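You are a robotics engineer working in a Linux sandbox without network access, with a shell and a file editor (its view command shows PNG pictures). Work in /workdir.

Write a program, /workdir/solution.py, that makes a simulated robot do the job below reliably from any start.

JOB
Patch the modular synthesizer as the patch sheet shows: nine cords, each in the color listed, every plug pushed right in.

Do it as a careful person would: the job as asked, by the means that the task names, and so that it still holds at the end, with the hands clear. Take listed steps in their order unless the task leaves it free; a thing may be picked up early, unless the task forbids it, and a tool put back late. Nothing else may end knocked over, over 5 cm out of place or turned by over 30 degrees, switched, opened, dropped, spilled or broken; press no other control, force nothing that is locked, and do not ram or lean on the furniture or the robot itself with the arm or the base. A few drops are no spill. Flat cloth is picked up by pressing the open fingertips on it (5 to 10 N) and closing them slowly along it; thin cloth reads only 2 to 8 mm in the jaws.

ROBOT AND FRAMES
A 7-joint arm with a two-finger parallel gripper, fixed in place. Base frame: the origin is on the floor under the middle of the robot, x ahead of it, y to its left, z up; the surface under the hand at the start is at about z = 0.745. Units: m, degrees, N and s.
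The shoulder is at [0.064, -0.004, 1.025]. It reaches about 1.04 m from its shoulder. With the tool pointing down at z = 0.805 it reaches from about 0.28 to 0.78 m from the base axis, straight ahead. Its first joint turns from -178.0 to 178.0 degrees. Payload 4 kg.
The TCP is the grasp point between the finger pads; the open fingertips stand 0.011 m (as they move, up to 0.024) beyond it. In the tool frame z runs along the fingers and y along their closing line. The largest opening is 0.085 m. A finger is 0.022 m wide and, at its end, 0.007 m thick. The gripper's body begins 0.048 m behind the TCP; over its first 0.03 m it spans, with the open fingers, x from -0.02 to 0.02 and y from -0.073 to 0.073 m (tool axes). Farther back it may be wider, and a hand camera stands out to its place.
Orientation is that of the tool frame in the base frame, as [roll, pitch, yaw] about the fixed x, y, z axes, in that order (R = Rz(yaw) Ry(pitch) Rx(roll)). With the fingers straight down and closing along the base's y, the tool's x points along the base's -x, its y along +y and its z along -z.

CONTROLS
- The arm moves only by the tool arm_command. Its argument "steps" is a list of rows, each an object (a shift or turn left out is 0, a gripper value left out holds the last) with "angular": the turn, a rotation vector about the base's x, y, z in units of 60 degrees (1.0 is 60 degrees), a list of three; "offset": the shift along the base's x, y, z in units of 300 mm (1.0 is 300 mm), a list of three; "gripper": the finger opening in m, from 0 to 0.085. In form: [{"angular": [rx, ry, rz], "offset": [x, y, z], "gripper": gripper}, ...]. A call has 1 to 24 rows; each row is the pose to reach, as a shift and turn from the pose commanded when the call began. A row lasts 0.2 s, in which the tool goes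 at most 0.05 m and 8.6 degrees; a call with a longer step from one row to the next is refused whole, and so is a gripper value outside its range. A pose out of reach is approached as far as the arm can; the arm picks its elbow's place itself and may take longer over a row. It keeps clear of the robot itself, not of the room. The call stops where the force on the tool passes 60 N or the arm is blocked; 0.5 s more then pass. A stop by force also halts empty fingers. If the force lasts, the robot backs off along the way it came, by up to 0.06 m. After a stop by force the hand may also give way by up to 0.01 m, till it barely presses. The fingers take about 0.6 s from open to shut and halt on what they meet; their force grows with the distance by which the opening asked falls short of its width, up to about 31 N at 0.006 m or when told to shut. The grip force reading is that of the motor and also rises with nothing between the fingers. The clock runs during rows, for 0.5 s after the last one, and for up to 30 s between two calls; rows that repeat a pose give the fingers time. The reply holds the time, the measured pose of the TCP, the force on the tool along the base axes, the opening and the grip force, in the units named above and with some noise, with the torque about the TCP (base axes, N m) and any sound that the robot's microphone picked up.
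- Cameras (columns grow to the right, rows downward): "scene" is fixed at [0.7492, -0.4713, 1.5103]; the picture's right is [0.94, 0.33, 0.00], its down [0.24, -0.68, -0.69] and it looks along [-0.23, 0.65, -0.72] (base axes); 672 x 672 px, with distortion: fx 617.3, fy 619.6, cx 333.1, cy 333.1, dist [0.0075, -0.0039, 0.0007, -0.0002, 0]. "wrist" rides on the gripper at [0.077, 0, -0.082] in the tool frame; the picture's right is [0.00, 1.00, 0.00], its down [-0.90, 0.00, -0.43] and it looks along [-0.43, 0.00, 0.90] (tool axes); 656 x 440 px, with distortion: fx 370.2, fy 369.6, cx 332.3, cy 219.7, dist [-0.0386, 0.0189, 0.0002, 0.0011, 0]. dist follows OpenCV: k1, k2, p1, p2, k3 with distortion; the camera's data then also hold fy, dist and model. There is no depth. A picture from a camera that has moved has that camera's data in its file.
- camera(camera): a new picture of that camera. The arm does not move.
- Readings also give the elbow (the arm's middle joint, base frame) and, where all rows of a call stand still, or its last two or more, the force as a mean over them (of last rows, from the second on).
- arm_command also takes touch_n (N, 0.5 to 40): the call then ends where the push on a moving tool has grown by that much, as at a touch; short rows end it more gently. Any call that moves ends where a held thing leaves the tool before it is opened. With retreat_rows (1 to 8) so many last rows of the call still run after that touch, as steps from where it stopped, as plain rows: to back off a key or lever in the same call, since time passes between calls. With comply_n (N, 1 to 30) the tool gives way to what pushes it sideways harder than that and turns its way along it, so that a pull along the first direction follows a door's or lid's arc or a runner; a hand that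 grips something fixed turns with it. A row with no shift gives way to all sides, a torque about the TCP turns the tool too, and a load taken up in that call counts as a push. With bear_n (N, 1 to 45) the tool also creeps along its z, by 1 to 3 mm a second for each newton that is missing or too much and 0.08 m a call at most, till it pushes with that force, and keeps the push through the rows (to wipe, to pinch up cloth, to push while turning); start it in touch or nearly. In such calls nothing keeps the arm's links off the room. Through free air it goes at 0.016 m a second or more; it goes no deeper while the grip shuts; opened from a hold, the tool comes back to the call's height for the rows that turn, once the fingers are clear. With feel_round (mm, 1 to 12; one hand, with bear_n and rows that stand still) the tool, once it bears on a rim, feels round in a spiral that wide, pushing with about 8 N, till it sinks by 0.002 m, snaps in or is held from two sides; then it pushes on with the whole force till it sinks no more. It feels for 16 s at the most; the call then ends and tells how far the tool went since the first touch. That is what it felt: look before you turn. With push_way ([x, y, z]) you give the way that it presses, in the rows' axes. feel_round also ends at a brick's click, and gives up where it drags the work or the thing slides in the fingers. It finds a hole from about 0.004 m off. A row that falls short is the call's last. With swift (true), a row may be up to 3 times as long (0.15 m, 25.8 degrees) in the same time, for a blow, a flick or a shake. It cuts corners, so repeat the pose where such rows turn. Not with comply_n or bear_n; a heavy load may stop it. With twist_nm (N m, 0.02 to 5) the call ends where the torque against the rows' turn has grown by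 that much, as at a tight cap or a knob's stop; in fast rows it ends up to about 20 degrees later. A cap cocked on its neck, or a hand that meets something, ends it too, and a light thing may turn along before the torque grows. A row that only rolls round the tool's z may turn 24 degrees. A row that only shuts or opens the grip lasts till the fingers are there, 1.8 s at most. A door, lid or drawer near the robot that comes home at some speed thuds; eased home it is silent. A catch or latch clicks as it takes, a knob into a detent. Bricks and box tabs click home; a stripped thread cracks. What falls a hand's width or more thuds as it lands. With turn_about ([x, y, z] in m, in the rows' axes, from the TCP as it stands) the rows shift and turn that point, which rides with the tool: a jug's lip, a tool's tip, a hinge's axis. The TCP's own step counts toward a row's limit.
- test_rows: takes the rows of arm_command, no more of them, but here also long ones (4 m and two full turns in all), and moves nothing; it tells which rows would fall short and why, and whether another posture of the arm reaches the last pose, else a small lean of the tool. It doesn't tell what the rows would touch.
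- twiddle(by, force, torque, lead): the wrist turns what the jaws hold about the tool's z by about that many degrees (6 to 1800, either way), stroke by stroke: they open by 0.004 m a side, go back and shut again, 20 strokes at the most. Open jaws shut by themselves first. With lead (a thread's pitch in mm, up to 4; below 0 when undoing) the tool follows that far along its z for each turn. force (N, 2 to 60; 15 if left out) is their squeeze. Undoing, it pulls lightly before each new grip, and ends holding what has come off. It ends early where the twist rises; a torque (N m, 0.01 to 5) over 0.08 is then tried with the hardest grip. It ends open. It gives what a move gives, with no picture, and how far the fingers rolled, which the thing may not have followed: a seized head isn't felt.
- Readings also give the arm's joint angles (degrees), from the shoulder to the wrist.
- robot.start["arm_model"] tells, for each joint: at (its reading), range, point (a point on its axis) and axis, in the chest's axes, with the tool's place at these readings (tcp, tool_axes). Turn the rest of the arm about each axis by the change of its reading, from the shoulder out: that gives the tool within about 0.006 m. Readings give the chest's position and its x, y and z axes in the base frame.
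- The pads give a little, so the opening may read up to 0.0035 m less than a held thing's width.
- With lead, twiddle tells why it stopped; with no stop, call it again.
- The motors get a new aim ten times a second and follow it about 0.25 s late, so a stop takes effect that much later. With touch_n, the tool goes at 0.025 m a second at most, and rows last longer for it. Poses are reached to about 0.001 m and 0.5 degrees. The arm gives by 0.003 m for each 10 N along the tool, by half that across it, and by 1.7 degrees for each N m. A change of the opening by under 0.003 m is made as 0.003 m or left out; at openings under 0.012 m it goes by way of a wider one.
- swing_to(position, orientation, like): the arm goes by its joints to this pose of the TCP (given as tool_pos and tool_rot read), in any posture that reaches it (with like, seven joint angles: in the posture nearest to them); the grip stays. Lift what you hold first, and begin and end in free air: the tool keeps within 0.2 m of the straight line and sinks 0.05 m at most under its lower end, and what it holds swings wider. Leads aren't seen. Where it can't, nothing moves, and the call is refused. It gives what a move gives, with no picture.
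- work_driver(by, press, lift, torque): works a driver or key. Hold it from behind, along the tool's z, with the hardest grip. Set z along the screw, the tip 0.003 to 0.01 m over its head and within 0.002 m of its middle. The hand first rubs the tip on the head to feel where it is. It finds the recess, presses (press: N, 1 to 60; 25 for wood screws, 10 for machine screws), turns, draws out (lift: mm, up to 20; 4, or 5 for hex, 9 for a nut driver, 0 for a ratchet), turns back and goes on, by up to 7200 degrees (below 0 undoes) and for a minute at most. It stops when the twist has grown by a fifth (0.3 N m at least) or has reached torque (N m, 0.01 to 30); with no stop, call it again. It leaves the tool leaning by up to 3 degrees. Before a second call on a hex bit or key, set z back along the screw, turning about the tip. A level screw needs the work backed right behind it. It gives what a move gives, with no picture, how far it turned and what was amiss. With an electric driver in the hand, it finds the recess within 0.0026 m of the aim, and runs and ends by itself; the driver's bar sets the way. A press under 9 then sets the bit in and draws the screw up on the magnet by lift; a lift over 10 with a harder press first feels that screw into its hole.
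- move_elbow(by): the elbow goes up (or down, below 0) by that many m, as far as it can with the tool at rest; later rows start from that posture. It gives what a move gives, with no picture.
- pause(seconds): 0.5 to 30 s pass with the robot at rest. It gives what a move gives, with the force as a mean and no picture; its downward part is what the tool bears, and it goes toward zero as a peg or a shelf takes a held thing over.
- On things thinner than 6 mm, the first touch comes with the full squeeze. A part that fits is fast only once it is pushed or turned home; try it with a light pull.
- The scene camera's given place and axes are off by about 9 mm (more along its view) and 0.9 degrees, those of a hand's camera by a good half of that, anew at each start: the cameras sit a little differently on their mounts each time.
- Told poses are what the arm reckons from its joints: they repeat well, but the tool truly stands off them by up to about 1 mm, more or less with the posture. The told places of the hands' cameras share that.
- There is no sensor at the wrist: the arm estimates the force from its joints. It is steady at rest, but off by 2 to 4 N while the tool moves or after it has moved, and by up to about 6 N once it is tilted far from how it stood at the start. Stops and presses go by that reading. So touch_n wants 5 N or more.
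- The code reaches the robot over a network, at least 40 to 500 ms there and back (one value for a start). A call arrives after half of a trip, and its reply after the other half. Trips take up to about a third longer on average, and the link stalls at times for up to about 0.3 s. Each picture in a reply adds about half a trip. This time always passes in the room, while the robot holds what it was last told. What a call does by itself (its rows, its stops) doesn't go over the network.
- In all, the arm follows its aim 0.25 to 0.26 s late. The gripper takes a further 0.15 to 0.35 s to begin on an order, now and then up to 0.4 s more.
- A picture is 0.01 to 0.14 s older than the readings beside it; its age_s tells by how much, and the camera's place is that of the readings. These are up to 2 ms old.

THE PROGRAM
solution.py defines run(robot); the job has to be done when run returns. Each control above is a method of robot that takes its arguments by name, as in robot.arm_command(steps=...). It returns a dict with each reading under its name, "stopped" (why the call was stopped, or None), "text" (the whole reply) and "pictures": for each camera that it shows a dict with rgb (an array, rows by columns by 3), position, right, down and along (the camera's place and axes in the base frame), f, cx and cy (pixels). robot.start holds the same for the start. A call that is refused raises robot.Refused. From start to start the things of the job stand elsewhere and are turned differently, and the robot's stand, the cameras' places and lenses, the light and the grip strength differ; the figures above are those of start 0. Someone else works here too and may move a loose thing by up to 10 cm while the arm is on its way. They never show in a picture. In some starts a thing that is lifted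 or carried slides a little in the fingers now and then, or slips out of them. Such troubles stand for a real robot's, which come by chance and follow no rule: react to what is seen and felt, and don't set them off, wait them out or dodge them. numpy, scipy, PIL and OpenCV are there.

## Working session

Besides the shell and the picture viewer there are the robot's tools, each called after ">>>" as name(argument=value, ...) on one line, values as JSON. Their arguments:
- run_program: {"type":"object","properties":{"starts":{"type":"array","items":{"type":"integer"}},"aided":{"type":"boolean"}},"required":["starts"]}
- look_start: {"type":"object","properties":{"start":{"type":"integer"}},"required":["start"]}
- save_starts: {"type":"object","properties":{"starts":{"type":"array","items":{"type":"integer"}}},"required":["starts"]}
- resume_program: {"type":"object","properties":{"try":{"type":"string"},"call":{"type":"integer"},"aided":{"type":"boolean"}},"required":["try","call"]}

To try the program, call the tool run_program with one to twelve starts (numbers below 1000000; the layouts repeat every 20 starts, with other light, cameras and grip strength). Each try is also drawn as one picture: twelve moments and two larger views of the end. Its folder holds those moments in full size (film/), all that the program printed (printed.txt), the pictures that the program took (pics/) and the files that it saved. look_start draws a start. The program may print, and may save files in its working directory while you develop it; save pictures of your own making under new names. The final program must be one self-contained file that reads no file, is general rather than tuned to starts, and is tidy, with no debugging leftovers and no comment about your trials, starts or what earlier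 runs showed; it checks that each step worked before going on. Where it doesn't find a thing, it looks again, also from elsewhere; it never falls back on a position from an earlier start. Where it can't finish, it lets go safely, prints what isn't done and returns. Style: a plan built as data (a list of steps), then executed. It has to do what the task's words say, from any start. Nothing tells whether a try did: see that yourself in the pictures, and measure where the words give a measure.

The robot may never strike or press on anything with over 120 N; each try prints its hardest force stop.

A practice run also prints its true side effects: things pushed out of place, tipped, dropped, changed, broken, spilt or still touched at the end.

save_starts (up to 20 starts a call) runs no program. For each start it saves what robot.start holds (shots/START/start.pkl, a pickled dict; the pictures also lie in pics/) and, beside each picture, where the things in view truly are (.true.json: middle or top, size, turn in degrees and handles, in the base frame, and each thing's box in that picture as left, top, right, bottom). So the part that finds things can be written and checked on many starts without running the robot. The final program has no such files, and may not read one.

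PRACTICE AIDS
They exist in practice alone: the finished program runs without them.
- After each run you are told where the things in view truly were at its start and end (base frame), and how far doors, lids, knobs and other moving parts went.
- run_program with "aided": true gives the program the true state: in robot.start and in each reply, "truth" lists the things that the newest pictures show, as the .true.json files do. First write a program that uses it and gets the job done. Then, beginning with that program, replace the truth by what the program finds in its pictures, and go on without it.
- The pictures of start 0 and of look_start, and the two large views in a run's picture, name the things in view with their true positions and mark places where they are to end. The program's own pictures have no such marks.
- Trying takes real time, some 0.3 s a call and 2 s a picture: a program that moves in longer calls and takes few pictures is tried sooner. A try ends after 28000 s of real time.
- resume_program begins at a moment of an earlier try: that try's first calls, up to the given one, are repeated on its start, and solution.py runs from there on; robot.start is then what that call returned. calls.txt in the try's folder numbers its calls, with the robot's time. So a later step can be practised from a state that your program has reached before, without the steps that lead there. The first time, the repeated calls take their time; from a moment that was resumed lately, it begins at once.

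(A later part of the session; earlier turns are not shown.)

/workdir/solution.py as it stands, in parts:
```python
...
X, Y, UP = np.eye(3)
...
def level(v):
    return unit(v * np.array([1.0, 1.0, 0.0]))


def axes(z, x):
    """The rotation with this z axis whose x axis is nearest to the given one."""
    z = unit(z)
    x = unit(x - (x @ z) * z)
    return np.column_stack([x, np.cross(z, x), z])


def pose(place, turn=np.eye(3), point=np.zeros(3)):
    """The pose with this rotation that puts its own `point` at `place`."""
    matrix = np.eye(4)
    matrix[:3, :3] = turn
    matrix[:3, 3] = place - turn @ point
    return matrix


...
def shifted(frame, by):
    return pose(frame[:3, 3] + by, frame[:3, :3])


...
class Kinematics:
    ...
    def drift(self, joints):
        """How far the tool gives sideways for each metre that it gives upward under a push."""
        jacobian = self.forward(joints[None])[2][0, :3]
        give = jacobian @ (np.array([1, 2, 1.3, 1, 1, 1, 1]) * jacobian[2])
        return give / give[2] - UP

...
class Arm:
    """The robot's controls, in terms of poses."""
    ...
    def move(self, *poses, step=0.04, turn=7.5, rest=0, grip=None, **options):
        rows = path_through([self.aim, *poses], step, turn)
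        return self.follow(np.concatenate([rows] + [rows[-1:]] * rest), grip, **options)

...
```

>>> run_program(starts=[0,3,14])

```text
start 0: the program ran to its end; ended at 452 s after 262 calls; force stops 0; side effects: none; picture: runs/011_start0/film.png
truly, at the start (base frame, m): yellow synth cord middle [0.27, 0.367, 0.747]; yellow synth plug middle [0.295, 0.274, 0.75], turned 25.0 degrees; yellow synth plug middle [0.326, 0.29, 0.75], turned 112.0 degrees; yellow synth cord middle [0.453, 0.229, 0.748]; yellow synth plug middle [0.529, 0.167, 0.75], turned 75.0 degrees; yellow synth plug middle [0.538, 0.202, 0.75], turned -106.0 degrees; yellow synth cord middle [0.819, -0.081, 0.748]; yellow synth plug middle [0.734, -0.036, 0.75], turned 52.0 degrees; yellow synth plug middle [0.756, -0.008, 0.75], turned -132.0 degrees; blue synth cord middle [0.372, 0.238, 0.748]; blue synth plug middle [0.427, 0.162, 0.75], turned -133.0 degrees; blue synth plug middle [0.451, 0.188, 0.75], turned 45.0 degrees; blue synth cord middle [0.771, -0.142, 0.747]; blue synth plug middle [0.692, -0.088, 0.75], turned 132.0 degrees; blue synth plug middle [0.718, -0.063, 0.75], turned 120.0 degrees; blue synth cord middle [0.361, 0.526, 0.748]
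truly, at the end (base frame, m): yellow synth cord middle [0.27, 0.367, 0.747]; yellow synth plug middle [0.295, 0.274, 0.75], turned 25.0 degrees; yellow synth plug middle [0.326, 0.29, 0.75], turned 112.0 degrees; yellow synth cord middle [0.593, 0.378, 0.887]; yellow synth plug middle [0.543, 0.391, 0.805], turned -131.0 degrees; yellow synth plug middle [0.57, 0.361, 0.806], turned -163.0 degrees; yellow synth cord middle [0.819, -0.081, 0.748]; yellow synth plug middle [0.734, -0.036, 0.75], turned 52.0 degrees; yellow synth plug middle [0.756, -0.008, 0.75], turned -132.0 degrees; blue synth cord middle [0.372, 0.238, 0.748]; blue synth plug middle [0.427, 0.162, 0.75], turned -133.0 degrees; blue synth plug middle [0.451, 0.188, 0.75], turned 47.0 degrees; blue synth cord middle [0.771, -0.142, 0.747]; blue synth plug middle [0.692, -0.088, 0.75], turned 132.0 degrees; blue synth plug middle [0.718, -0.063, 0.75], turned 120.0 degrees; blue synth cord middle [0.361, 0.526, 0.748]
done 4

start 3: the program ran to its end; ended at 161 s after 86 calls; force stops 0; side effects: none; picture: runs/011_start3/film.png
truly, at the start (base frame, m): yellow synth cord middle [0.391, -0.208, 0.747]; yellow synth plug middle [0.297, -0.226, 0.75], turned 79.0 degrees; yellow synth plug middle [0.31, -0.26, 0.75], turned 36.0 degrees; yellow synth cord middle [0.312, -0.37, 0.748]; yellow synth plug middle [0.223, -0.405, 0.75], turned -56.0 degrees; yellow synth plug middle [0.242, -0.436, 0.75], turned -57.0 degrees; yellow synth cord middle [-0.032, -0.715, 0.747]; yellow synth plug middle [0.001, -0.625, 0.75], turned -2.0 degrees; yellow synth plug middle [0.032, -0.644, 0.75], turned 72.0 degrees; blue synth cord middle [0.257, -0.28, 0.747]; blue synth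 plug middle [0.184, -0.321, 0.75], turned 142.0 degrees; blue synth plug middle [0.213, -0.343, 0.75], turned -38.0 degrees; blue synth cord middle [-0.111, -0.64, 0.748]; blue synth plug middle [-0.068, -0.554, 0.75], turned 134.0 degrees; blue synth plug middle [-0.039, -0.576, 0.75], turned -37.0 degrees; blue synth cord middle [0.558, -0.32, 0.748]
truly, at the end (base frame, m): yellow synth cord middle [0.391, -0.208, 0.747]; yellow synth plug middle [0.297, -0.226, 0.75], turned 79.0 degrees; yellow synth plug middle [0.31, -0.26, 0.75], turned 36.0 degrees; yellow synth cord middle [0.312, -0.37, 0.748]; yellow synth plug middle [0.223, -0.405, 0.75], turned -56.0 degrees; yellow synth plug middle [0.242, -0.436, 0.75], turned -57.0 degrees; yellow synth cord middle [-0.032, -0.715, 0.747]; yellow synth plug middle [0.001, -0.625, 0.75], turned -2.0 degrees; yellow synth plug middle [0.032, -0.644, 0.75], turned 72.0 degrees; blue synth cord middle [0.257, -0.28, 0.747]; blue synth plug middle [0.184, -0.321, 0.75], turned 142.0 degrees; blue synth plug middle [0.213, -0.343, 0.75], turned -38.0 degrees; blue synth cord middle [-0.111, -0.64, 0.748]; blue synth plug middle [-0.068, -0.554, 0.75], turned 134.0 degrees; blue synth plug middle [-0.039, -0.576, 0.75], turned -37.0 degrees; blue synth cord middle [0.558, -0.32, 0.748]
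gave up after 0

start 14: the program ran to its end; ended at 332 s after 205 calls; force stops 0; side effects: none; picture: runs/011_start14/film.png
truly, at the start (base frame, m): yellow synth cord middle [0.102, 0.541, 0.749]; yellow synth plug middle [0.133, 0.452, 0.75], turned -13.0 degrees; yellow synth plug middle [0.166, 0.468, 0.75], turned -36.0 degrees; yellow synth cord middle [0.268, 0.42, 0.749]; yellow synth plug middle [0.321, 0.341, 0.75], turned -136.0 degrees; yellow synth plug middle [0.347, 0.365, 0.75], turned -93.0 degrees; yellow synth cord middle [0.687, 0.039, 0.748]; yellow synth plug middle [0.622, 0.111, 0.75], turned 32.0 degrees; yellow synth plug middle [0.653, 0.129, 0.75], turned -154.0 degrees; blue synth cord middle [0.34, 0.368, 0.748]; blue synth plug middle [0.387, 0.283, 0.75], turned -141.0 degrees; blue synth plug middle [0.415, 0.306, 0.75], turned 40.0 degrees; blue synth cord middle [0.65, -0.043, 0.748]; blue synth plug middle [0.565, 0.002, 0.75], turned 53.0 degrees; blue synth plug middle [0.588, 0.03, 0.75], turned 51.0 degrees; blue synth cord middle [0.212, 0.649, 0.748]
truly, at the end (base frame, m): yellow synth cord middle [0.1, 0.54, 0.749]; yellow synth plug middle [0.133, 0.452, 0.75], turned -67.0 degrees; yellow synth plug middle [0.166, 0.469, 0.75], turned -84.0 degrees; yellow synth cord middle [0.268, 0.42, 0.749]; yellow synth plug middle [0.321, 0.341, 0.75], turned -136.0 degrees; yellow synth plug middle [0.347, 0.365, 0.75], turned -83.0 degrees; yellow synth cord middle [0.359, 0.559, 0.82]; blue synth cord middle [0.34, 0.368, 0.748]; blue synth plug middle [0.387, 0.283, 0.75], turned -141.0 degrees; blue synth plug middle [0.415, 0.306, 0.75], turned 40.0 degrees; blue synth cord middle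 [0.65, -0.043, 0.748]; blue synth plug middle [0.565, 0.002, 0.75], turned 53.0 degrees; blue synth plug middle [0.588, 0.03, 0.75], turned 51.0 degrees; red synth cord middle [0.547, 0.162, 0.748]; red synth plug middle [0.468, 0.216, 0.75], turned -136.0 degrees; red synth plug middle [0.493, 0.241, 0.75], turned 45.0 degrees
gave up after 2
```

```bash
cd /workdir/runs; for s in 0 3 14; do echo "== $s"; grep -vE "^ +#|push |panel moved|^survey" 011_start$s/log.txt | cut -c1-230; done
```

```text
== 0
panel 0.9967
calibrated [ 0.6679  0.2492  0.7956 -0.8506] [ 0.0013 -0.0023  0.0067  0.0002 -0.0045  0.0035] 0.8571 0.9923
STEP first_end ('yellow', 'CLOCK: BEAT') 0
  choices [14.9, 6.6, 1.1, 1.1, 6.6]
  free fit gaps [ 3.1062 -0.0983 -0.9711] tilt 2.084 misfit 0.2423
  take [-0.0219 -0.1529 -0.0463] [8.248e-01 5.654e-01 5.000e-04] 0.2651 68 1 [-3.e-04  1.e-04  1.e+00] 0.0
  held [-0.0122 -0.0005  0.029 ] [-0.9259 -0.0021  0.3778] 0.0092 30.6
  paths 84 ok 27 best margin 12.3913
  path 8 2.5952 9.7145
  landing 1 [-0.0281 -0.135  -0.0508] 0.0
RESULT CLOCK: BEAT snap (0, 0) 17.0
STEP second_end ('CLOCK: BEAT', 'STEPS: CLOCK') 0
TROUBLE the arm finds no way to its goal
STEP second_end ('CLOCK: BEAT', 'STEPS: CLOCK') 1
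TROUBLE the arm finds no way to its goal
STEP second_end ('CLOCK: BEAT', 'STEPS: CLOCK') 2
TROUBLE the arm finds no way to its goal
STEP second_end ('CLOCK: BEAT', 'STEPS: CLOCK') 3
  free end? [97, 99, 103] [(array([ -54., -107.,  -42.]), array([ 0.5 , -0.54, -0.68]), 0.26), (array([-253., -233.,  -47.]), array([ 0.96, -0.27,  0.1 ]), 0.31), (array([-265., -265.,  -45.]), array([ 0.97, -0.08,  0.21]), 0.34),
  free fit gaps [-1.4903  4.2275 20.4855] tilt -42.6424 misfit 0.2624
  free fit gaps [-1.4722  4.2146 20.4131] tilt -42.4494 misfit 0.2402
  free fit gaps [-1.6593  3.8729 19.7747] tilt -41.4964 misfit 0.1751
  take [-0.0539 -0.107  -0.0409] [ 0.5109 -0.5584 -0.6536] 0.2008 68 1 [-0.4115 -0.5643  0.7158] 0.4
  held [-0.0131  0.0001  0.0272] [-9.263e-01  4.000e-04  3.767e-01] 0.0092 30.8
  paths 56 ok 8 best margin 38.5921
  path 32 1.3333 32.5852
RESULT STEPS: CLOCK snap (1.8, 0) 12.1
STEP first_end ('red', 'TONE: RAMP') 0
  choices [1.8, 3.2, 12.0, 3.3, 1.8, 1.4]
  free fit gaps [ 2.9652  0.0603 -0.2372] tilt 0.7102 misfit 0.179
  take [ 0.0342 -0.1551 -0.0463] [-9.630e-01 -2.694e-01  7.000e-04] 0.1813 68 1 [-1.e-04  0.e+00  1.e+00] 0.0
  held [-0.0124  0.0001  0.0289] [-0.9274  0.0027  0.3741] 0.0092 6.9
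  paths 84 ok 25 best margin 20.5101
  path 0 0.0 15.282
  landing -1 [-0.1744 -0.135  -0.0508] 0.0
RESULT TONE: RAMP NO SNAP (0, 0) 24.1
STEP second_end ('TONE: RAMP', 'FILTER: IN') 0
  free end? [212, 214, 218] [(array([-138., -103.,  -40.]), array([-0.17, -0.6 , -0.78]), 0.23), (array([ 144., -220.,  -44.]), array([-0.88, -0.47,  0.11]), 0.26), (array([ 128., -193.,  -48.]), array([-0.86, -0.51,  0.09]), 0.29
  free fit gaps [-0.4696  6.5534 25.3176] tilt -51.4293 misfit 0.2257
  free fit gaps [-0.581   6.3834 25.035 ] tilt -51.0003 misfit 0.2124
  free fit gaps [-0.8253  6.1459 24.8108] tilt -51.0506 misfit 0.1583
  take [-0.1378 -0.1036 -0.0395] [-0.1763 -0.617  -0.767 ] 0.1777 68 1 [-0.6999 -0.3312  0.6328] 0.0
  held [-0.0128 -0.0001  0.0276] [-0.9294  0.0025  0.3691] 0.0092 31.2
  paths 56 ok 28 best margin 47.1885
  path 0 0.0 40.9649
RESULT FILTER: IN snap (0, 0) 22.2
== 3
panel 0.9967
calibrated [ 0.2754 -0.5626  0.7961 -2.3591] [ 0.0004 -0.0036  0.0017 -0.0035 -0.0057 -0.0078] 0.9167 0.9739
STEP first_end ('yellow', 'CLOCK: BEAT') 0
  choices [5.2, 2.2, 2.8, 2.8]
TROUBLE the arm finds no way to its goal
STEP first_end ('yellow', 'CLOCK: BEAT') 1
  choices [3.3, 5.2, 2.8, 2.8]
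TROUBLE the arm finds no way to its goal
STEP first_end ('yellow', 'CLOCK: BEAT') 2
  choices [1.7, 5.2, 2.8, 2.8]
TROUBLE the arm finds no way to its goal
STEP first_end ('yellow', 'CLOCK: BEAT') 3
  choices [5.2, 2.8, 2.8, 3.8]
TROUBLE the arm finds no way to its goal
== 14
panel 0.9918
calibrated [ 0.5095  0.3846  0.7956 -0.7696] [ 0.0033 -0.0003 -0.0083 -0.0002 -0.0046  0.0034] 0.6389 0.9969
STEP first_end ('yellow', 'CLOCK: BEAT') 0
  choices [12.3, 8.1, 7.5, 7.5, 24.3, 14.5]
  free fit gaps [ 2.3951 -0.1657  0.1974] tilt -0.8671 misfit 0.2035
  take [ 0.2627 -0.1162 -0.0463] [-9.683e-01  2.499e-01 -8.000e-04] 0.206 68 1 [-2.e-04  4.e-04  1.e+00] 0.0
  held [-0.0125  0.0001  0.0291] [-0.9273 -0.0012  0.3743] 0.0092 37.8
  paths 84 ok 10 best margin 5.5665
  path 21 4.8922 3.7033
  landing -1 [-0.3499 -0.135  -0.0508] 4.2645226
RESULT CLOCK: BEAT snap (0, 0) 26.2
STEP second_end ('CLOCK: BEAT', 'STEPS: CLOCK') 0
swing refused it found no way there; nothing moved
swing refused it found no way there; nothing moved
  free end? [74, 78, 82] [(array([ -93., -127.,  -47.]), array([ 1.  , -0.02, -0.07]), 0.19), (array([ -94., -163.,  -48.]), array([ 1.  , -0.03, -0.02]), 0.2), (array([-300., -183.,  -52.]), array([ 0.29, -0.39, -0.88]), 0.52)]
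  free fit gaps [-9.0482 -2.4505 15.4972] tilt -48.4018 misfit 1000.0
  free fit gaps [-5.3763 -0.1124 15.2741] tilt -39.8744 misfit 1.5906
TROUBLE the plug is no longer where it was
STEP second_end ('CLOCK: BEAT', 'STEPS: CLOCK') 1
swing refused it found no way there; nothing moved
  free end? [89, 93, 97] [(array([ -94., -163.,  -47.]), array([ 1.  , -0.02, -0.03]), 0.2), (array([ -93., -127.,  -47.]), array([ 1.  , -0.02, -0.08]), 0.2), (array([-360., -154.,  -37.]), array([-0.6 , -0.76,  0.26]), 0.24), (a
  free fit gaps [19.8683 13.6323  6.9393] tilt 16.1931 misfit 0.2033
  free fit gaps [14.1939  9.4318  5.5686] tilt 9.2629 misfit 0.3289
  free fit gaps [9.4258 6.4538 6.0274] tilt 1.0178 misfit 0.689
  take [-0.361  -0.1543 -0.0398] [-0.6607 -0.7505  0.0178] 0.689 76 1 [0.2762 0.0389 0.9603] 0.4
  held [-0.0139 -0.0009  0.0245] [-0.9708 -0.0013  0.2398] 0.0095 37.9
  paths 56 ok 28 best margin 33.0121
  path 0 1.7159 18.4784
RESULT STEPS: CLOCK NO SNAP (0, 0) 26.1
STEP first_end ('red', 'TONE: RAMP') 0
  choices [2.6, 16.9, 2.6, 1.7, 26.5]
TROUBLE the arm finds no way to its goal
STEP first_end ('red', 'TONE: RAMP') 1
  choices [2.7, 2.7, 24.9, 16.9, 1.7]
TROUBLE the arm finds no way to its goal
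STEP first_end ('red', 'TONE: RAMP') 2
  choices [25.4, 2.6, 2.6, 16.9, 1.7]
TROUBLE the arm finds no way to its goal
STEP first_end ('red', 'TONE: RAMP') 3
  choices [25.4, 2.7, 2.7, 1.7, 16.9]
TROUBLE the arm finds no way to its goal
```

```bash
cd /workdir/runs; grep -E "push |RESULT" 011_start0/log.txt | sed 's/  */ /g' | awk '/RESULT/{n++} n==2||(n==3&&/RESULT/)' | tail -n 24; grep -E "push |RESULT" 011_start14/log.txt | sed 's/  */ /g' | tail -n 26; grep -h "heard" 011_start*/log.txt | cut -c1-20,140-260; grep -A8 "STEP second_end ('CLOCK: BEAT', 'STEPS: CLOCK') 0" 011_start0/log.txt | cut -c1-200;  grep -A7 "choices" 011_start3/log.txt | head -9| cut -c1-200
```

```text
 push [-0.5 -0.1 5.7] [0. 0. 0.] [ 2.3 0.2 -0.8] 0.0092
 push [-0.5 0. 3.9] [-0.3 0. 0.2] [ 2.5 -0.1 -0.6] 0.0092
 push [ 1.3 -0.5 1.5] [ 1.3 -0.5 -0.3] [ 2.1 -0.2 -1.1] 0.0092
 push [ 0.4 0.6 -0.4] [ 1. 0.3 -0.2] [ 2.4 -0.8 -0.7] 0.0092
 push [-0.1 0.8 -1.7] [0.8 0.9 0.6] [ 2.8 -0.5 -0.9] 0.0092
 push [-0.4 -0.3 -3.9] [0.4 0.2 0.3] [ 2.6 -0.5 0.5] 0.0092
 push [-0.3 -0.5 -5.1] [ 0.3 -0.1 1.2] [ 2.5 -0.9 2.7] 0.0092
 push [-0. 0.3 -5.7] [0.5 0.4 2.6] [ 2.7 -0.9 3.8] 0.0092
 push [-0.1 -0.3 -7.4] [0.6 0.8 2.9] [2.5 0.6 4.3] 0.0092
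 push [-0.1 -0.3 -7.5] [0.8 1.4 4.8] [ 2.2 -0.6 6.9] 0.0092
 push [-0.2 -0.3 -9.7] [1. 1.9 4.5] [2.2 1.6 5.8] 0.0092
 push [ -0.2 -0.2 -10. ] [1.1 2.6 6.2] [2.6 2.6 7.3] 0.0092
 push [ -0.2 -0.1 -10. ] [1.2 3.3 8.3] [ 2.4 0.9 10. ] 0.0092
 push [ -0.2 -0.1 -10.1] [ 1.3 4. 10.2] [ 2.7 1.9 12.4] 0.0092
 push [ -0.2 -0. -10.1] [ 1.5 4.8 12.2] [ 2.5 1. 14.8] 0.0092
 push [ 0.1 0. -10.9] [ 2. 5.6 13.4] [ 2.9 2.1 17.5] 0.0092
 push [ 0.1 0.1 -11.4] [ 2.3 6.4 14.9] [ 3.1 4. 18.1] 0.0092
 push [ -0.1 0.4 -11.6] [ 2.3 7.6 16.7] [ 3. 4.3 20.9] 0.0092
 push [ -0.1 0.5 -11.9] [ 2.5 8.6 18.4] [ 2.3 5.7 21.8] 0.0092
 push [ -0.1 0.2 -13.7] [ 2.7 9.4 18.5] [ 3. 7.6 22.7] 0.0092
 push [ -0.1 0.6 -14.5] [ 2.9 10.6 19.8] [ 3.1 7.4 23.2] 0.0092
 push [ 0. 0.6 -15.7] [ 3.3 11.7 20.6] [ 3.2 9.3 23.1] 0.0092
 push [ -0.1 -0.2 -17.9] [ 3.4 12. 20.3] [ 3.5 10.6 23.3] 0.0092
RESULT TONE: RAMP NO SNAP (0, 0) 24.1
 push [ 0.1 -0.3 -9.9] [-1.5 4.4 14.5] [-2.6 2.6 20.6] 0.0092
 push [ -0.2 -0.2 -10.2] [-1.8 4.9 16.2] [-1.9 1.8 21.7] 0.0092
 push [ -0.1 -0.1 -10.8] [-1.9 5.5 17.6] [-2.6 2.6 23.5] 0.0092
 push [ -0.1 0.2 -11.1] [-2.1 6.3 19.3] [-1.8 2.2 26.2] 0.0092
 push [ -0.2 0.3 -15.7] [-2.2 7.1 16.7] [-3.3 4.3 21.2] 0.0092
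RESULT CLOCK: BEAT snap (0, 0) 26.2
 push [-0.9 -0.3 5.8] [0. 0. 0.] [-1.4 2. 0.1] 0.0092
 push [-0.1 1.1 4.1] [0.3 1.2 0.3] [-2.4 1.8 -1.1] 0.0092
 push [-0.9 -0.3 1.8] [-0.6 0.5 0. ] [-1.9 0.9 -0.1] 0.0092
 push [ 0.8 -0. -0.1] [0.6 0.6 0.1] [-2.6 0.1 0.6] 0.0092
 push [-0.5 -0.5 -2.5] [-0.3 0.1 -0.3] [-2. 1.3 -1. ] 0.0092
 push [-0.2 -0.1 -3. ] [-0.2 0.2 1.2] [-1.7 1.3 2. ] 0.0092
 push [-0.2 0.4 -3. ] [-0.4 0.6 3.2] [-1.3 -0.1 4.6] 0.0092
 push [-0.4 0.5 -3. ] [-0.8 1.5 5.2] [-2.6 -0.9 8.2] 0.0092
 push [-0.4 0.4 -3. ] [-1. 2.4 7.2] [-3.8 -0.6 11.1] 0.0092
 push [-0.6 -0.1 -3.1] [-1.6 2.7 9.1] [-2.8 0.2 11.9] 0.0092
 push [-0.5 -0.1 -3.1] [-1.9 3.2 11.1] [-4.8 -1.4 15.6] 0.0092
 push [-0.6 -0.2 -3.3] [-2.3 3.7 12.9] [-4.9 -2.7 18.5] 0.0092
 push [-0.2 -0.7 -3.8] [-2.4 3.7 14.4] [-5. -3.5 20.4] 0.0092
 push [-0.2 -2.1 -4.2] [-2.6 2.5 16. ] [-4.8 -5.4 25.3] 0.0092
 push [-0.1 -2.4 -4.5] [-2.7 2.2 17.7] [-4.7 -6.6 25.8] 0.0092
 push [-0.5 -3.4 -7.8] [-3.2 1.1 16.4] [-4. -9.4 26.2] 0.0092
 push [ 0.2 -2.7 -9.8] [-2.7 1.1 16.4] [-6.4 -8.5 25.9] 0.0092
 push [ -0.1 -3.2 -12.1] [-3. 0.3 16.1] [-4.2 -8.6 24.6] 0.0092
 push [ 1.7 -2.7 -17.5] [-1.3 0.2 12.7] [-3.9 -6.5 19.8] 0.0092
RESULT STEPS: CLOCK NO SNAP (0, 0) 26.1
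    #60 rows1 t=105.: snap
    #138 rows1 t=254
    #254 rows1 t=443
    #64 rows1 t=98.3snap
STEP second_end ('CLOCK: BEAT', 'STEPS: CLOCK') 0
    #67 rows3 t=114.6 w=136 [0.4864, 0.3235, 0.9926] [-0.9 -0.3 -0. ] F [0.4, -1.4, -2.7] 0.016 [  72   39   69  140 -132   77  136]
    #68 swing t=124.7 w=142 [0.4665, 0.2381, 1.0311] [-0.2  0.1 -1.1] F [0.5, -1.1, -2.3] 0.016 [ 45   7   3 111  29  39 -15]
    #69 rows7 t=126.8 w=144 [0.4834, 0.2525, 0.8993] [-0.5 -0.3  0.2] F [1.4, -1.2, -0.6] 0.016 [ 52  23  12 121  53  17 -44]
    #70 look [-0.2 -0.2  0.8] [-0.2 -0.2  0.4]
    #71 rows3 t=128.8 w=146 [0.4838, 0.253, 1.0022] [0.4 0.5 0.6] F [-0.1, -0.9, -2.7] 0.016 [ 41  12  -1 111  34  35 -21]
    #72 swing t=137.0 w=150 [0.4818, 0.1592, 1.0276] [-0.1  0.5  0.1] F [0.7, -0.4, -1.6] 0.016 [ -6   8   0 125 -71  45 126]
TROUBLE the arm finds no way to its goal
    #73 scene
  choices [5.2, 2.2, 2.8, 2.8]
    #25 rows1 t=43.3 w=40 [0.4851, -0.2616, 1.0037] [-0.1  0.9  0.4] F [-0.5, -0.4, 2.0] 0.0159 [-32  13  -6 106  16  38 -29]
    #26 swing t=53.4 w=46 [0.1611, -0.4019, 1.0311] [-0.1  0.1 -0.6] F [-2.9, -1.3, 2.2] 0.0159 [-102   14   -1  104  -38   68  156]
TROUBLE the arm finds no way to its goal
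    #27 scene
    #28 rows1 t=54.5 w=47 [0.1611, -0.4018, 1.0312] [0.  0.1 0.1] F [-2.9, -1.3, 2.2] 0.0159 [-102   14   -1  104  -38   68  156]
    #29 rows1 t=55.3 w=48 [0.1611, -0.4018, 1.0312] [0.  0.1 0.1] F [-2.9, -1.3, 2.2] 0.0159 [-102   14   -1  104  -38   68  156]
STEP first_end ('yellow', 'CLOCK: BEAT') 1
--
```

```bash
cd /workdir/dev; ls ../runs/011_start0/d/*.png | xargs -n1 basename | tr '\n' ' '; grep -nE "^STEP|RESULT" -A1 ../runs/011_start0/log.txt | grep -oE "STEP \w+|RESULT|#[0-9]+" | tr '\n' ' '
```

```text
0002.png 0004.png 0006.png 0008.png 0010.png 0012.png 0014.png 0016.png 0018.png 0020.png 0024.png 0028.png 0031.png 0035.png 0036s.png 0038s.png 0040s.png 0042.png 0044.png 0063.png 0065.png 0066s.png 0070.png 0073s.png 0079.png 0082s.png 0088.png 0091s.png 0097.png 0099.png 0103.png 0105.png 0107.png 0110.png 0113.png 0114s.png 0116s.png 0118.png 0120.png 0127.png 0141.png 0143.png 0144s.png 0148.png 0150.png 0152.png 0154.png 0156.png 0158.png 0160.png 0164.png 0167.png 0171.png 0172s.png 0174s.png 0176s.png 0178.png 0180.png 0205.png 0207.png 0208s.png 0212.png 0214.png 0218.png 0220.png 0224.png 0227.png 0230.png 0231s.png 0233s.png 0235.png 0237.png 0257.png 0259.png 0260s.png 0262.png STEP first_end #9 RESULT #61 STEP second_end #67 STEP second_end #76 STEP second_end #85 STEP second_end #94 RESULT #139 STEP first_end #145 RESULT #203 STEP second_end #209 RESULT #255 
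```

```bash
cd /workdir/dev; CROP=120,90,560,500 python m.py 11 0 5 0.55 36 38 40 66 97 110 114 116 144 172 174 176 208 212 227 231 233 235 260 262; cp ../v/a.png ../v/b.png; WCROP=230,130,430,400 python m.py 11 0 8 1 31 35 44 63 110 120 127 141 167 180 205 207 227 237 257 259; cp ../v/a.png ../v/c.png
```

```text
(no output)
```

View /workdir/v/b.png

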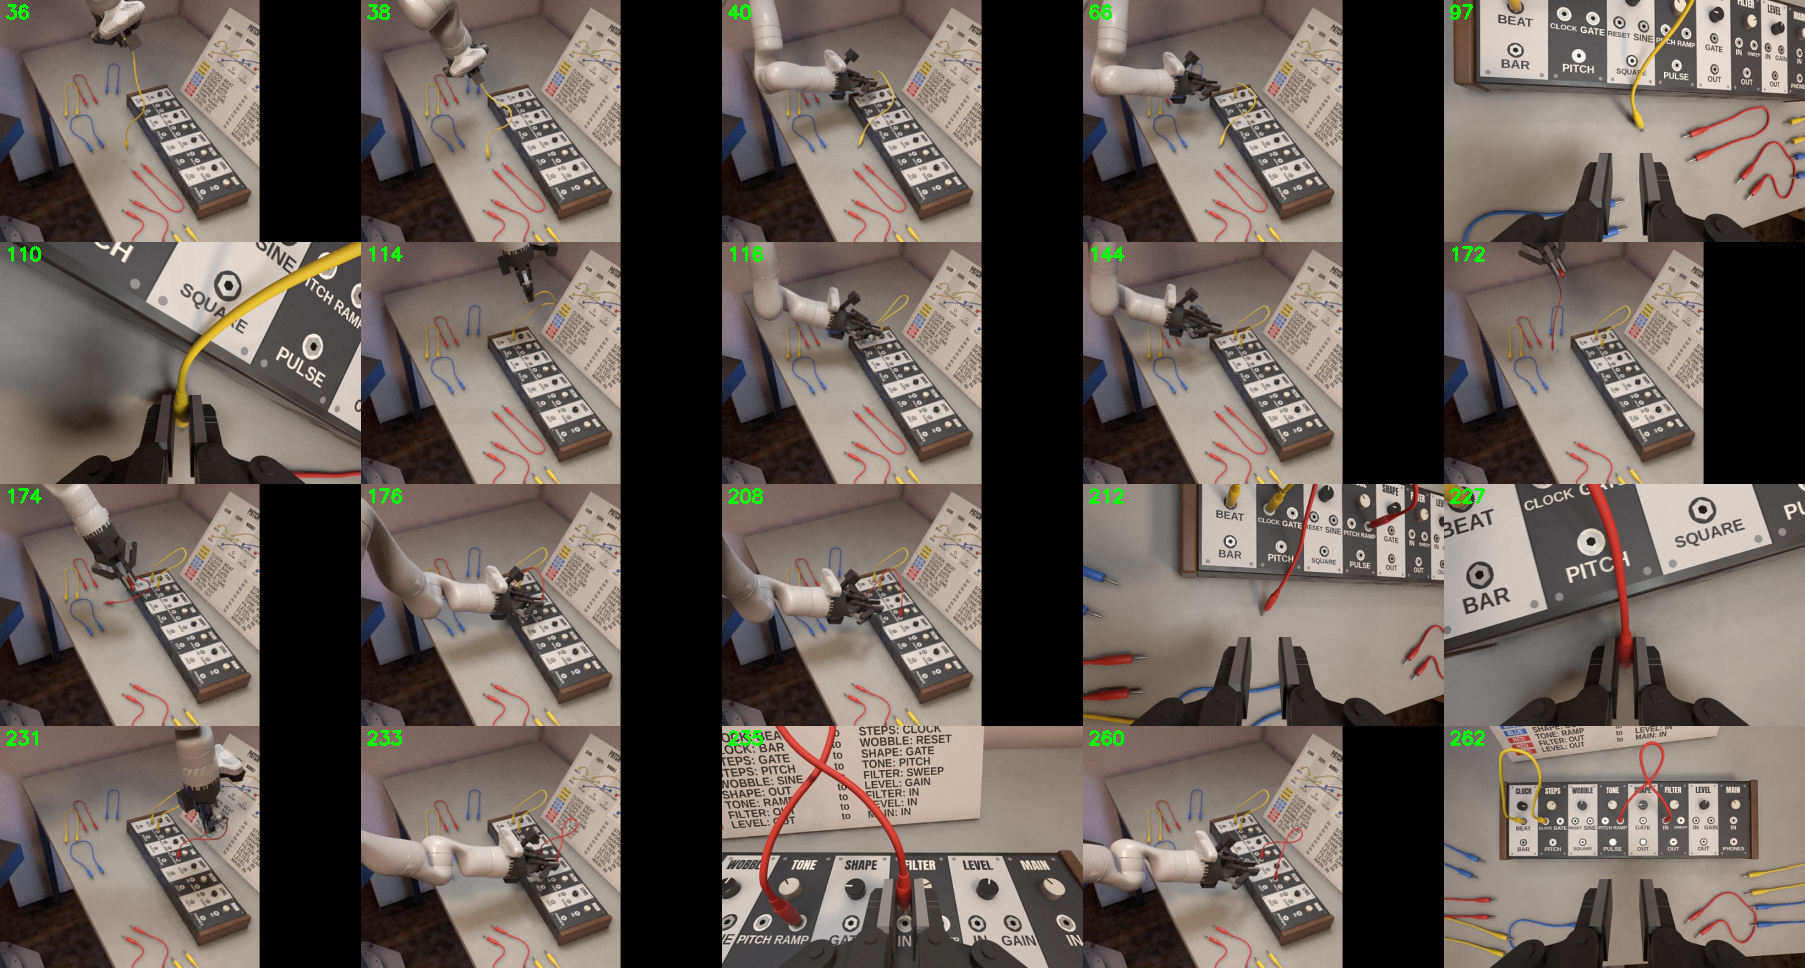

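View /workdir/v/c.png

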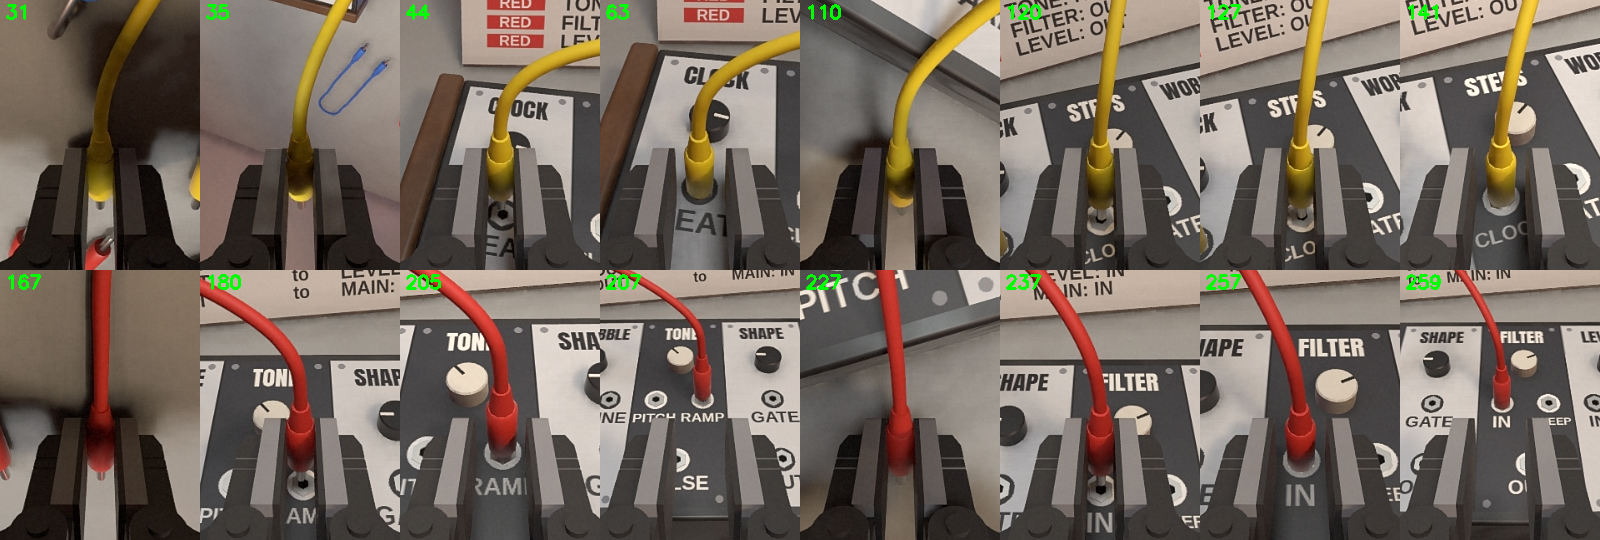

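```bash
cd /workdir; grep -B1 -E "push \[ *-0.2 +-0.1 -10.1\]" runs/011_start0/log.txt | cut -c1-150; grep -E "^ +#(5[0-9]) |push" runs/011_start14/log.txt | sed -n 7,26p | cut -c1-100 | grep -A1 -E "#5[3-8]" | tr -s ' ' | cut -c1-80
cat > dev/e10.py <<'E'


def run(robot):
    arm=Arm(robot); h=level(arm.pose[:3,2]); F=axes(UP,np.cross(h,UP)); p0=arm.pose[:3,3].copy(); base=arm.aim; drift=arm.kinematics.drift(arm.joints)
    for lv in range(4):
        for r,n in ((0,1),(1.3,6),(2.6,8)):
            out=[]
            for k in range(n):
                o=r*1e-3*np.array([np.cos(2*np.pi*k/n),np.sin(2*np.pi*k/n),0])
                arm.move(shifted(base,F@o)); out.append('%s%s'%(((arm.pose[:3,3]-p0)@F*1e3).round(1),(arm.force@F).round(0)))
                if arm.snapped: print(lv,r,k,*out[-3:],'SNAP'); return
            print(lv,r,*out[::2])
        base=shifted(base,-(UP+0.8*drift)*0.002)
E
cat src/*.py dev/e10.py > solution.py
```

```text
    #193 rows1 t=356.6 w=419 [0.6419, 0.2441, 0.822] [3.  1.4 9.7] F [3.2, -0.8, 12.4] 0.0092 [-17  66 -36 119  25 -50  32]
   push [ -0.2  -0.1 -10.1] [ 1.3  4.  10.2] [ 2.7  1.9 12.4] 0.0092
 #53 rows1 t=89.5 w=115 [0.3579, 0.4995, 0.8271] [0.5 1.4 5. ] F [0.6, 3.8, 6.6]
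 push [-0. -0.3 -5. ] [-0.7 2. 5.4] [-2.2 3.1 6.6] 0.0092
 #54 rows1 t=90.2 w=116 [0.3583, 0.4996, 0.8266] [1.1 1.7 6.4] F [1.5, 4.1, 8.8]
 push [-0. 0. -5.5] [-0.8 2.8 6.8] [-1.8 4. 8.8] 0.0092
 #55 rows1 t=91.0 w=118 [0.3576, 0.4996, 0.8241] [0.8 1.9 5.8] F [1.0, 4.3, 8.7]
 push [-0.2 -0.6 -8.1] [-1. 2.7 6.3] [-2.3 3.8 8.7] 0.0092
 #56 rows1 t=91.8 w=120 [0.3577, 0.4997, 0.8241] [0.9 2.3 7.7] F [0.3, 3.5, 11.6
 push [-0.1 -0.6 -8.2] [-1.1 2.9 8.1] [-2.2 2.7 11.6] 0.0092
 #57 rows1 t=92.8 w=122 [0.3575, 0.4996, 0.8233] [0.7 2.5 9. ] F [-0.1, 3.0, 14.
 push [-0.3 -0.5 -8.8] [-1.4 3.3 9.5] [-2.2 2.1 14.2] 0.0092
 #58 rows1 t=93.6 w=124 [0.3577, 0.4998, 0.8232] [ 0.8 2.9 10.8] F [-0.8, 2.9, 1
 push [-0.2 -0.5 -9.1] [-1.6 3.6 11.3] [-2.6 1.5 14.5] 0.0092
```

>>> resume_program(try="011_start0", call=193)

```text
start 0: the program ran to its end; ended at 384 s after 41 calls; force stops 0; side effects: red patch a is still touched; picture: runs/012_start0/film.png
truly, at the start (base frame, m): yellow synth cord middle [0.27, 0.367, 0.747]; yellow synth plug middle [0.295, 0.274, 0.75], turned 25.0 degrees; yellow synth plug middle [0.326, 0.29, 0.75], turned 112.0 degrees; yellow synth cord middle [0.453, 0.229, 0.748]; yellow synth plug middle [0.529, 0.167, 0.75], turned 75.0 degrees; yellow synth plug middle [0.538, 0.202, 0.75], turned -106.0 degrees; yellow synth cord middle [0.819, -0.081, 0.748]; yellow synth plug middle [0.734, -0.036, 0.75], turned 52.0 degrees; yellow synth plug middle [0.756, -0.008, 0.75], turned -132.0 degrees; blue synth cord middle [0.372, 0.238, 0.748]; blue synth plug middle [0.427, 0.162, 0.75], turned -133.0 degrees; blue synth plug middle [0.451, 0.188, 0.75], turned 45.0 degrees; blue synth cord middle [0.771, -0.142, 0.747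]; blue synth plug middle [0.692, -0.088, 0.75], turned 132.0 degrees; blue synth plug middle [0.718, -0.063, 0.75], turned 120.0 degrees; blue synth cord middle [0.361, 0.526, 0.748]
truly, at the end (base frame, m): yellow synth cord middle [0.27, 0.367, 0.747]; yellow synth cord middle [0.593, 0.379, 0.886]; yellow synth plug middle [0.543, 0.391, 0.805], turned -131.0 degrees; yellow synth plug middle [0.57, 0.361, 0.806], turned -162.0 degrees; yellow synth cord middle [0.819, -0.081, 0.748]; yellow synth plug middle [0.734, -0.036, 0.75], turned 52.0 degrees; yellow synth plug middle [0.756, -0.008, 0.75], turned -132.0 degrees; blue synth cord middle [0.372, 0.238, 0.748]; blue synth plug middle [0.427, 0.162, 0.75], turned -133.0 degrees; blue synth plug middle [0.451, 0.188, 0.75], turned 47.0 degrees; blue synth cord middle [0.771, -0.142, 0.747]; blue synth plug middle [0.692, -0.088, 0.75], turned 132.0 degrees; blue synth plug middle [0.718, -0.063, 0.75], turned 120.0 degrees; blue synth cord middle [0.361, 0.526, 0.748]; blue synth plug middle [0.373, 0.431, 0.75], turned -163.0 degrees; blue synth plug middle [0.407, 0.442, 0.75], turned 18.0 degrees
0 0 [-0.1  0.1  0. ][ 4.  2. 13.]
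0 1.3 [0.1 0.1 0. ][ 3.  3. 12.] [-0.1  0.3 -0.3][ 4.  1. 12.] [-0.2  0.2 -0.3][ 5.  6. 11.]
0 2.6 [ 0.1  0.2 -0.3][ 2.  4. 12.] [ 0.   0.5 -0.5][ 4. -0. 13.] [-0.2  0.4 -0.5][ 7.  4. 10.] [-0.   0.3 -0.5][4. 9. 9.]
1 0 [ 0.1  0.2 -0.6][ 4.  4. 13.]
1 1.3 [ 0.1  0.2 -0.6][ 3.  5. 13.] [ 0.1  0.2 -0.6][ 4.  1. 14.] [-0.1  0.2 -0.7][ 5.  5. 13.]
1 2.6 [ 0.3  0.2 -0.7][ 2.  3. 14.] [ 0.1  0.7 -0.9][ 4. -1. 15.] [-0.2  0.6 -1. ][ 6.  4. 13.] [-0.1  0.3 -1. ][ 5.  9. 12.]
2 0 [-0.   0.3 -1. ][ 3.  5. 16.]
2 1.3 [ 0.1  0.3 -1.1][ 2.  3. 16.] [-0.   0.3 -1.1][ 4.  2. 16.] [-0.1  0.3 -1.1][ 4.  6. 16.]
2 2.6 3 [ 0.3  0.4 -1.3][ 2.  1. 17.] [ 0.2  0.5 -3.2][ 4.  1. 15.] [-0.2  0.7 -3.9][ 6.  2. 14.] SNAP
```

>>> resume_program(try="011_start14", call=57)

```text
start 14: the program ran to its end; ended at 140 s after 60 calls; force stops 0; side effects: yellow patch a is still touched; picture: runs/013_start14/film.png
truly, at the start (base frame, m): yellow synth cord middle [0.102, 0.541, 0.749]; yellow synth plug middle [0.133, 0.452, 0.75], turned -13.0 degrees; yellow synth plug middle [0.166, 0.468, 0.75], turned -36.0 degrees; yellow synth cord middle [0.268, 0.42, 0.749]; yellow synth plug middle [0.321, 0.341, 0.75], turned -136.0 degrees; yellow synth plug middle [0.347, 0.365, 0.75], turned -93.0 degrees; yellow synth cord middle [0.687, 0.039, 0.748]; yellow synth plug middle [0.622, 0.111, 0.75], turned 32.0 degrees; yellow synth plug middle [0.653, 0.129, 0.75], turned -154.0 degrees; blue synth cord middle [0.34, 0.368, 0.748]; blue synth plug middle [0.387, 0.283, 0.75], turned -141.0 degrees; blue synth plug middle [0.415, 0.306, 0.75], turned 40.0 degrees; blue synth cord middle [0.65, -0.043, 0.748]; blue synth plug middle [0.565, 0.002, 0.75], turned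 53.0 degrees; blue synth plug middle [0.588, 0.03, 0.75], turned 51.0 degrees; blue synth cord middle [0.212, 0.649, 0.748]
truly, at the end (base frame, m): yellow synth cord middle [0.102, 0.541, 0.749]; yellow synth cord middle [0.268, 0.42, 0.749]; yellow synth plug middle [0.321, 0.341, 0.75], turned -136.0 degrees; yellow synth plug middle [0.347, 0.365, 0.75], turned -84.0 degrees; yellow synth cord middle [0.293, 0.551, 0.798]; yellow synth plug middle [0.373, 0.516, 0.809], turned 45.0 degrees; blue synth cord middle [0.34, 0.368, 0.748]; blue synth plug middle [0.387, 0.283, 0.75], turned -141.0 degrees; blue synth plug middle [0.415, 0.306, 0.75], turned 40.0 degrees; blue synth cord middle [0.65, -0.043, 0.748]; blue synth plug middle [0.565, 0.002, 0.75], turned 53.0 degrees; blue synth plug middle [0.588, 0.03, 0.75], turned 51.0 degrees; blue synth cord middle [0.212, 0.649, 0.748]; blue synth plug middle [0.264, 0.568, 0.75], turned -138.0 degrees; blue synth plug middle [0.29, 0.592, 0.75], turned 43.0 degrees; red synth cord middle [0.547, 0.162, 0.748]
0 0 [-0.1  0.1  0. ][-2.  2. 14.]
0 1.3 [0.1 0.1 0. ][-4.  3. 13.] [-0.1  0.4 -0.2][-1. -0. 14.] [-0.1  0.4 -0.3][-2.  3. 12.]
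0 2.6 [ 0.4  0.3 -0.4][-5.  3. 12.] [ 0.2  1.2 -0.3][-2. -1. 13.] [-0.1  1.1 -0.5][-1.  2. 12.] [ 0.1  0.5 -0.7][-3.  8. 11.]
1 0 [ 0.3  0.4 -0.8][-3.  3. 15.]
1 1.3 [ 0.3  0.4 -0.8][-5.  3. 15.] [ 0.4  0.8 -0.9][-2.  1. 16.] [ 0.2  0.8 -0.9][-2.  6. 13.]
1 2.6 [ 0.6  0.7 -1. ][-5.  6. 12.] [ 0.3  1.  -0.9][-1. -1. 14.] [-0.1  0.9 -1.1][ 1.  2. 14.] [ 0.2  0.7 -1.2][-2.  8. 12.]
2 0 [ 0.4  0.5 -1.2][-2.  3. 16.]
2 1.3 [ 0.4  0.5 -1.2][-4.  3. 16.] [ 0.3  0.6 -1.2][-2.  2. 17.] [ 0.3  0.6 -1.4][-2.  4. 16.]
2 2.6 [ 0.6  0.6 -1.4][-5.  5. 16.] [ 0.4  1.  -1.5][-2. -1. 17.] [ 0.1  1.1 -1.6][ 1.  3. 17.] [ 0.4  0.8 -1.8][-4.  9. 15.]
3 0 [ 0.5  0.8 -1.8][-3.  4. 19.]
3 1.3 [ 0.4  0.7 -1.8][-4.  3. 20.] [ 0.4  0.8 -1.9][-2.  2. 20.] [ 0.2  0.8 -1.8][-3.  6. 19.]
3 2.6 [ 0.6  0.8 -1.8][-5.  5. 20.] [ 0.3  1.1 -1.9][-2. -0. 21.] [ 0.   1.1 -1.9][-0.  4. 19.] [ 0.2  0.9 -2.1][-3. 10. 17.]
```

```bash
cd /workdir/dev; ls ../runs/011_start14/d/*.png | xargs -n1 basename | tr '\n' ' '; CROP=120,90,560,500 python m.py 11 14 4 0.7 78 89 93 97 99 103 106 116 117 138 140 141
```

```text
0002.png 0004.png 0008.png 0010.png 0012.png 0014.png 0016.png 0018.png 0020.png 0022.png 0026.png 0028.png 0031.png 0036.png 0037s.png 0039s.png 0041s.png 0043.png 0045.png 0067.png 0069.png 0070s.png 0074.png 0078.png 0082.png 0084.png 0085s.png 0089.png 0093.png 0097.png 0099.png 0103.png 0106.png 0109.png 0110s.png 0112s.png 0114.png 0116.png 0137.png 0139.png 0140s.png 0143.png 0147.png 0149.png 0151.png 0153.png 0155.png 0158s.png 0162.png 0164.png 0166.png 0168.png 0170.png 0173s.png 0177.png 0179.png 0181.png 0183.png 0185.png 0188s.png 0192.png 0194.png 0196.png 0198.png 0200.png 0203s.png Traceback (most recent call last):
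  File "/workdir/dev/m.py", line 10, in <module>
    f=glob.glob(f'{d}/d/{int(n):04d}*.png')[0]; im=cv2.imread(f)
      ~~~~~~~~~~~~~~~~~~~~~~~~~~~~~~~~~~~~~^^^
IndexError: list index out of range
```

```bash
cd /workdir/dev; CROP=120,90,560,500 python m.py 11 14 4 0.65 41 78 93 99 103 106 116 137
```

```text
(no output)
```

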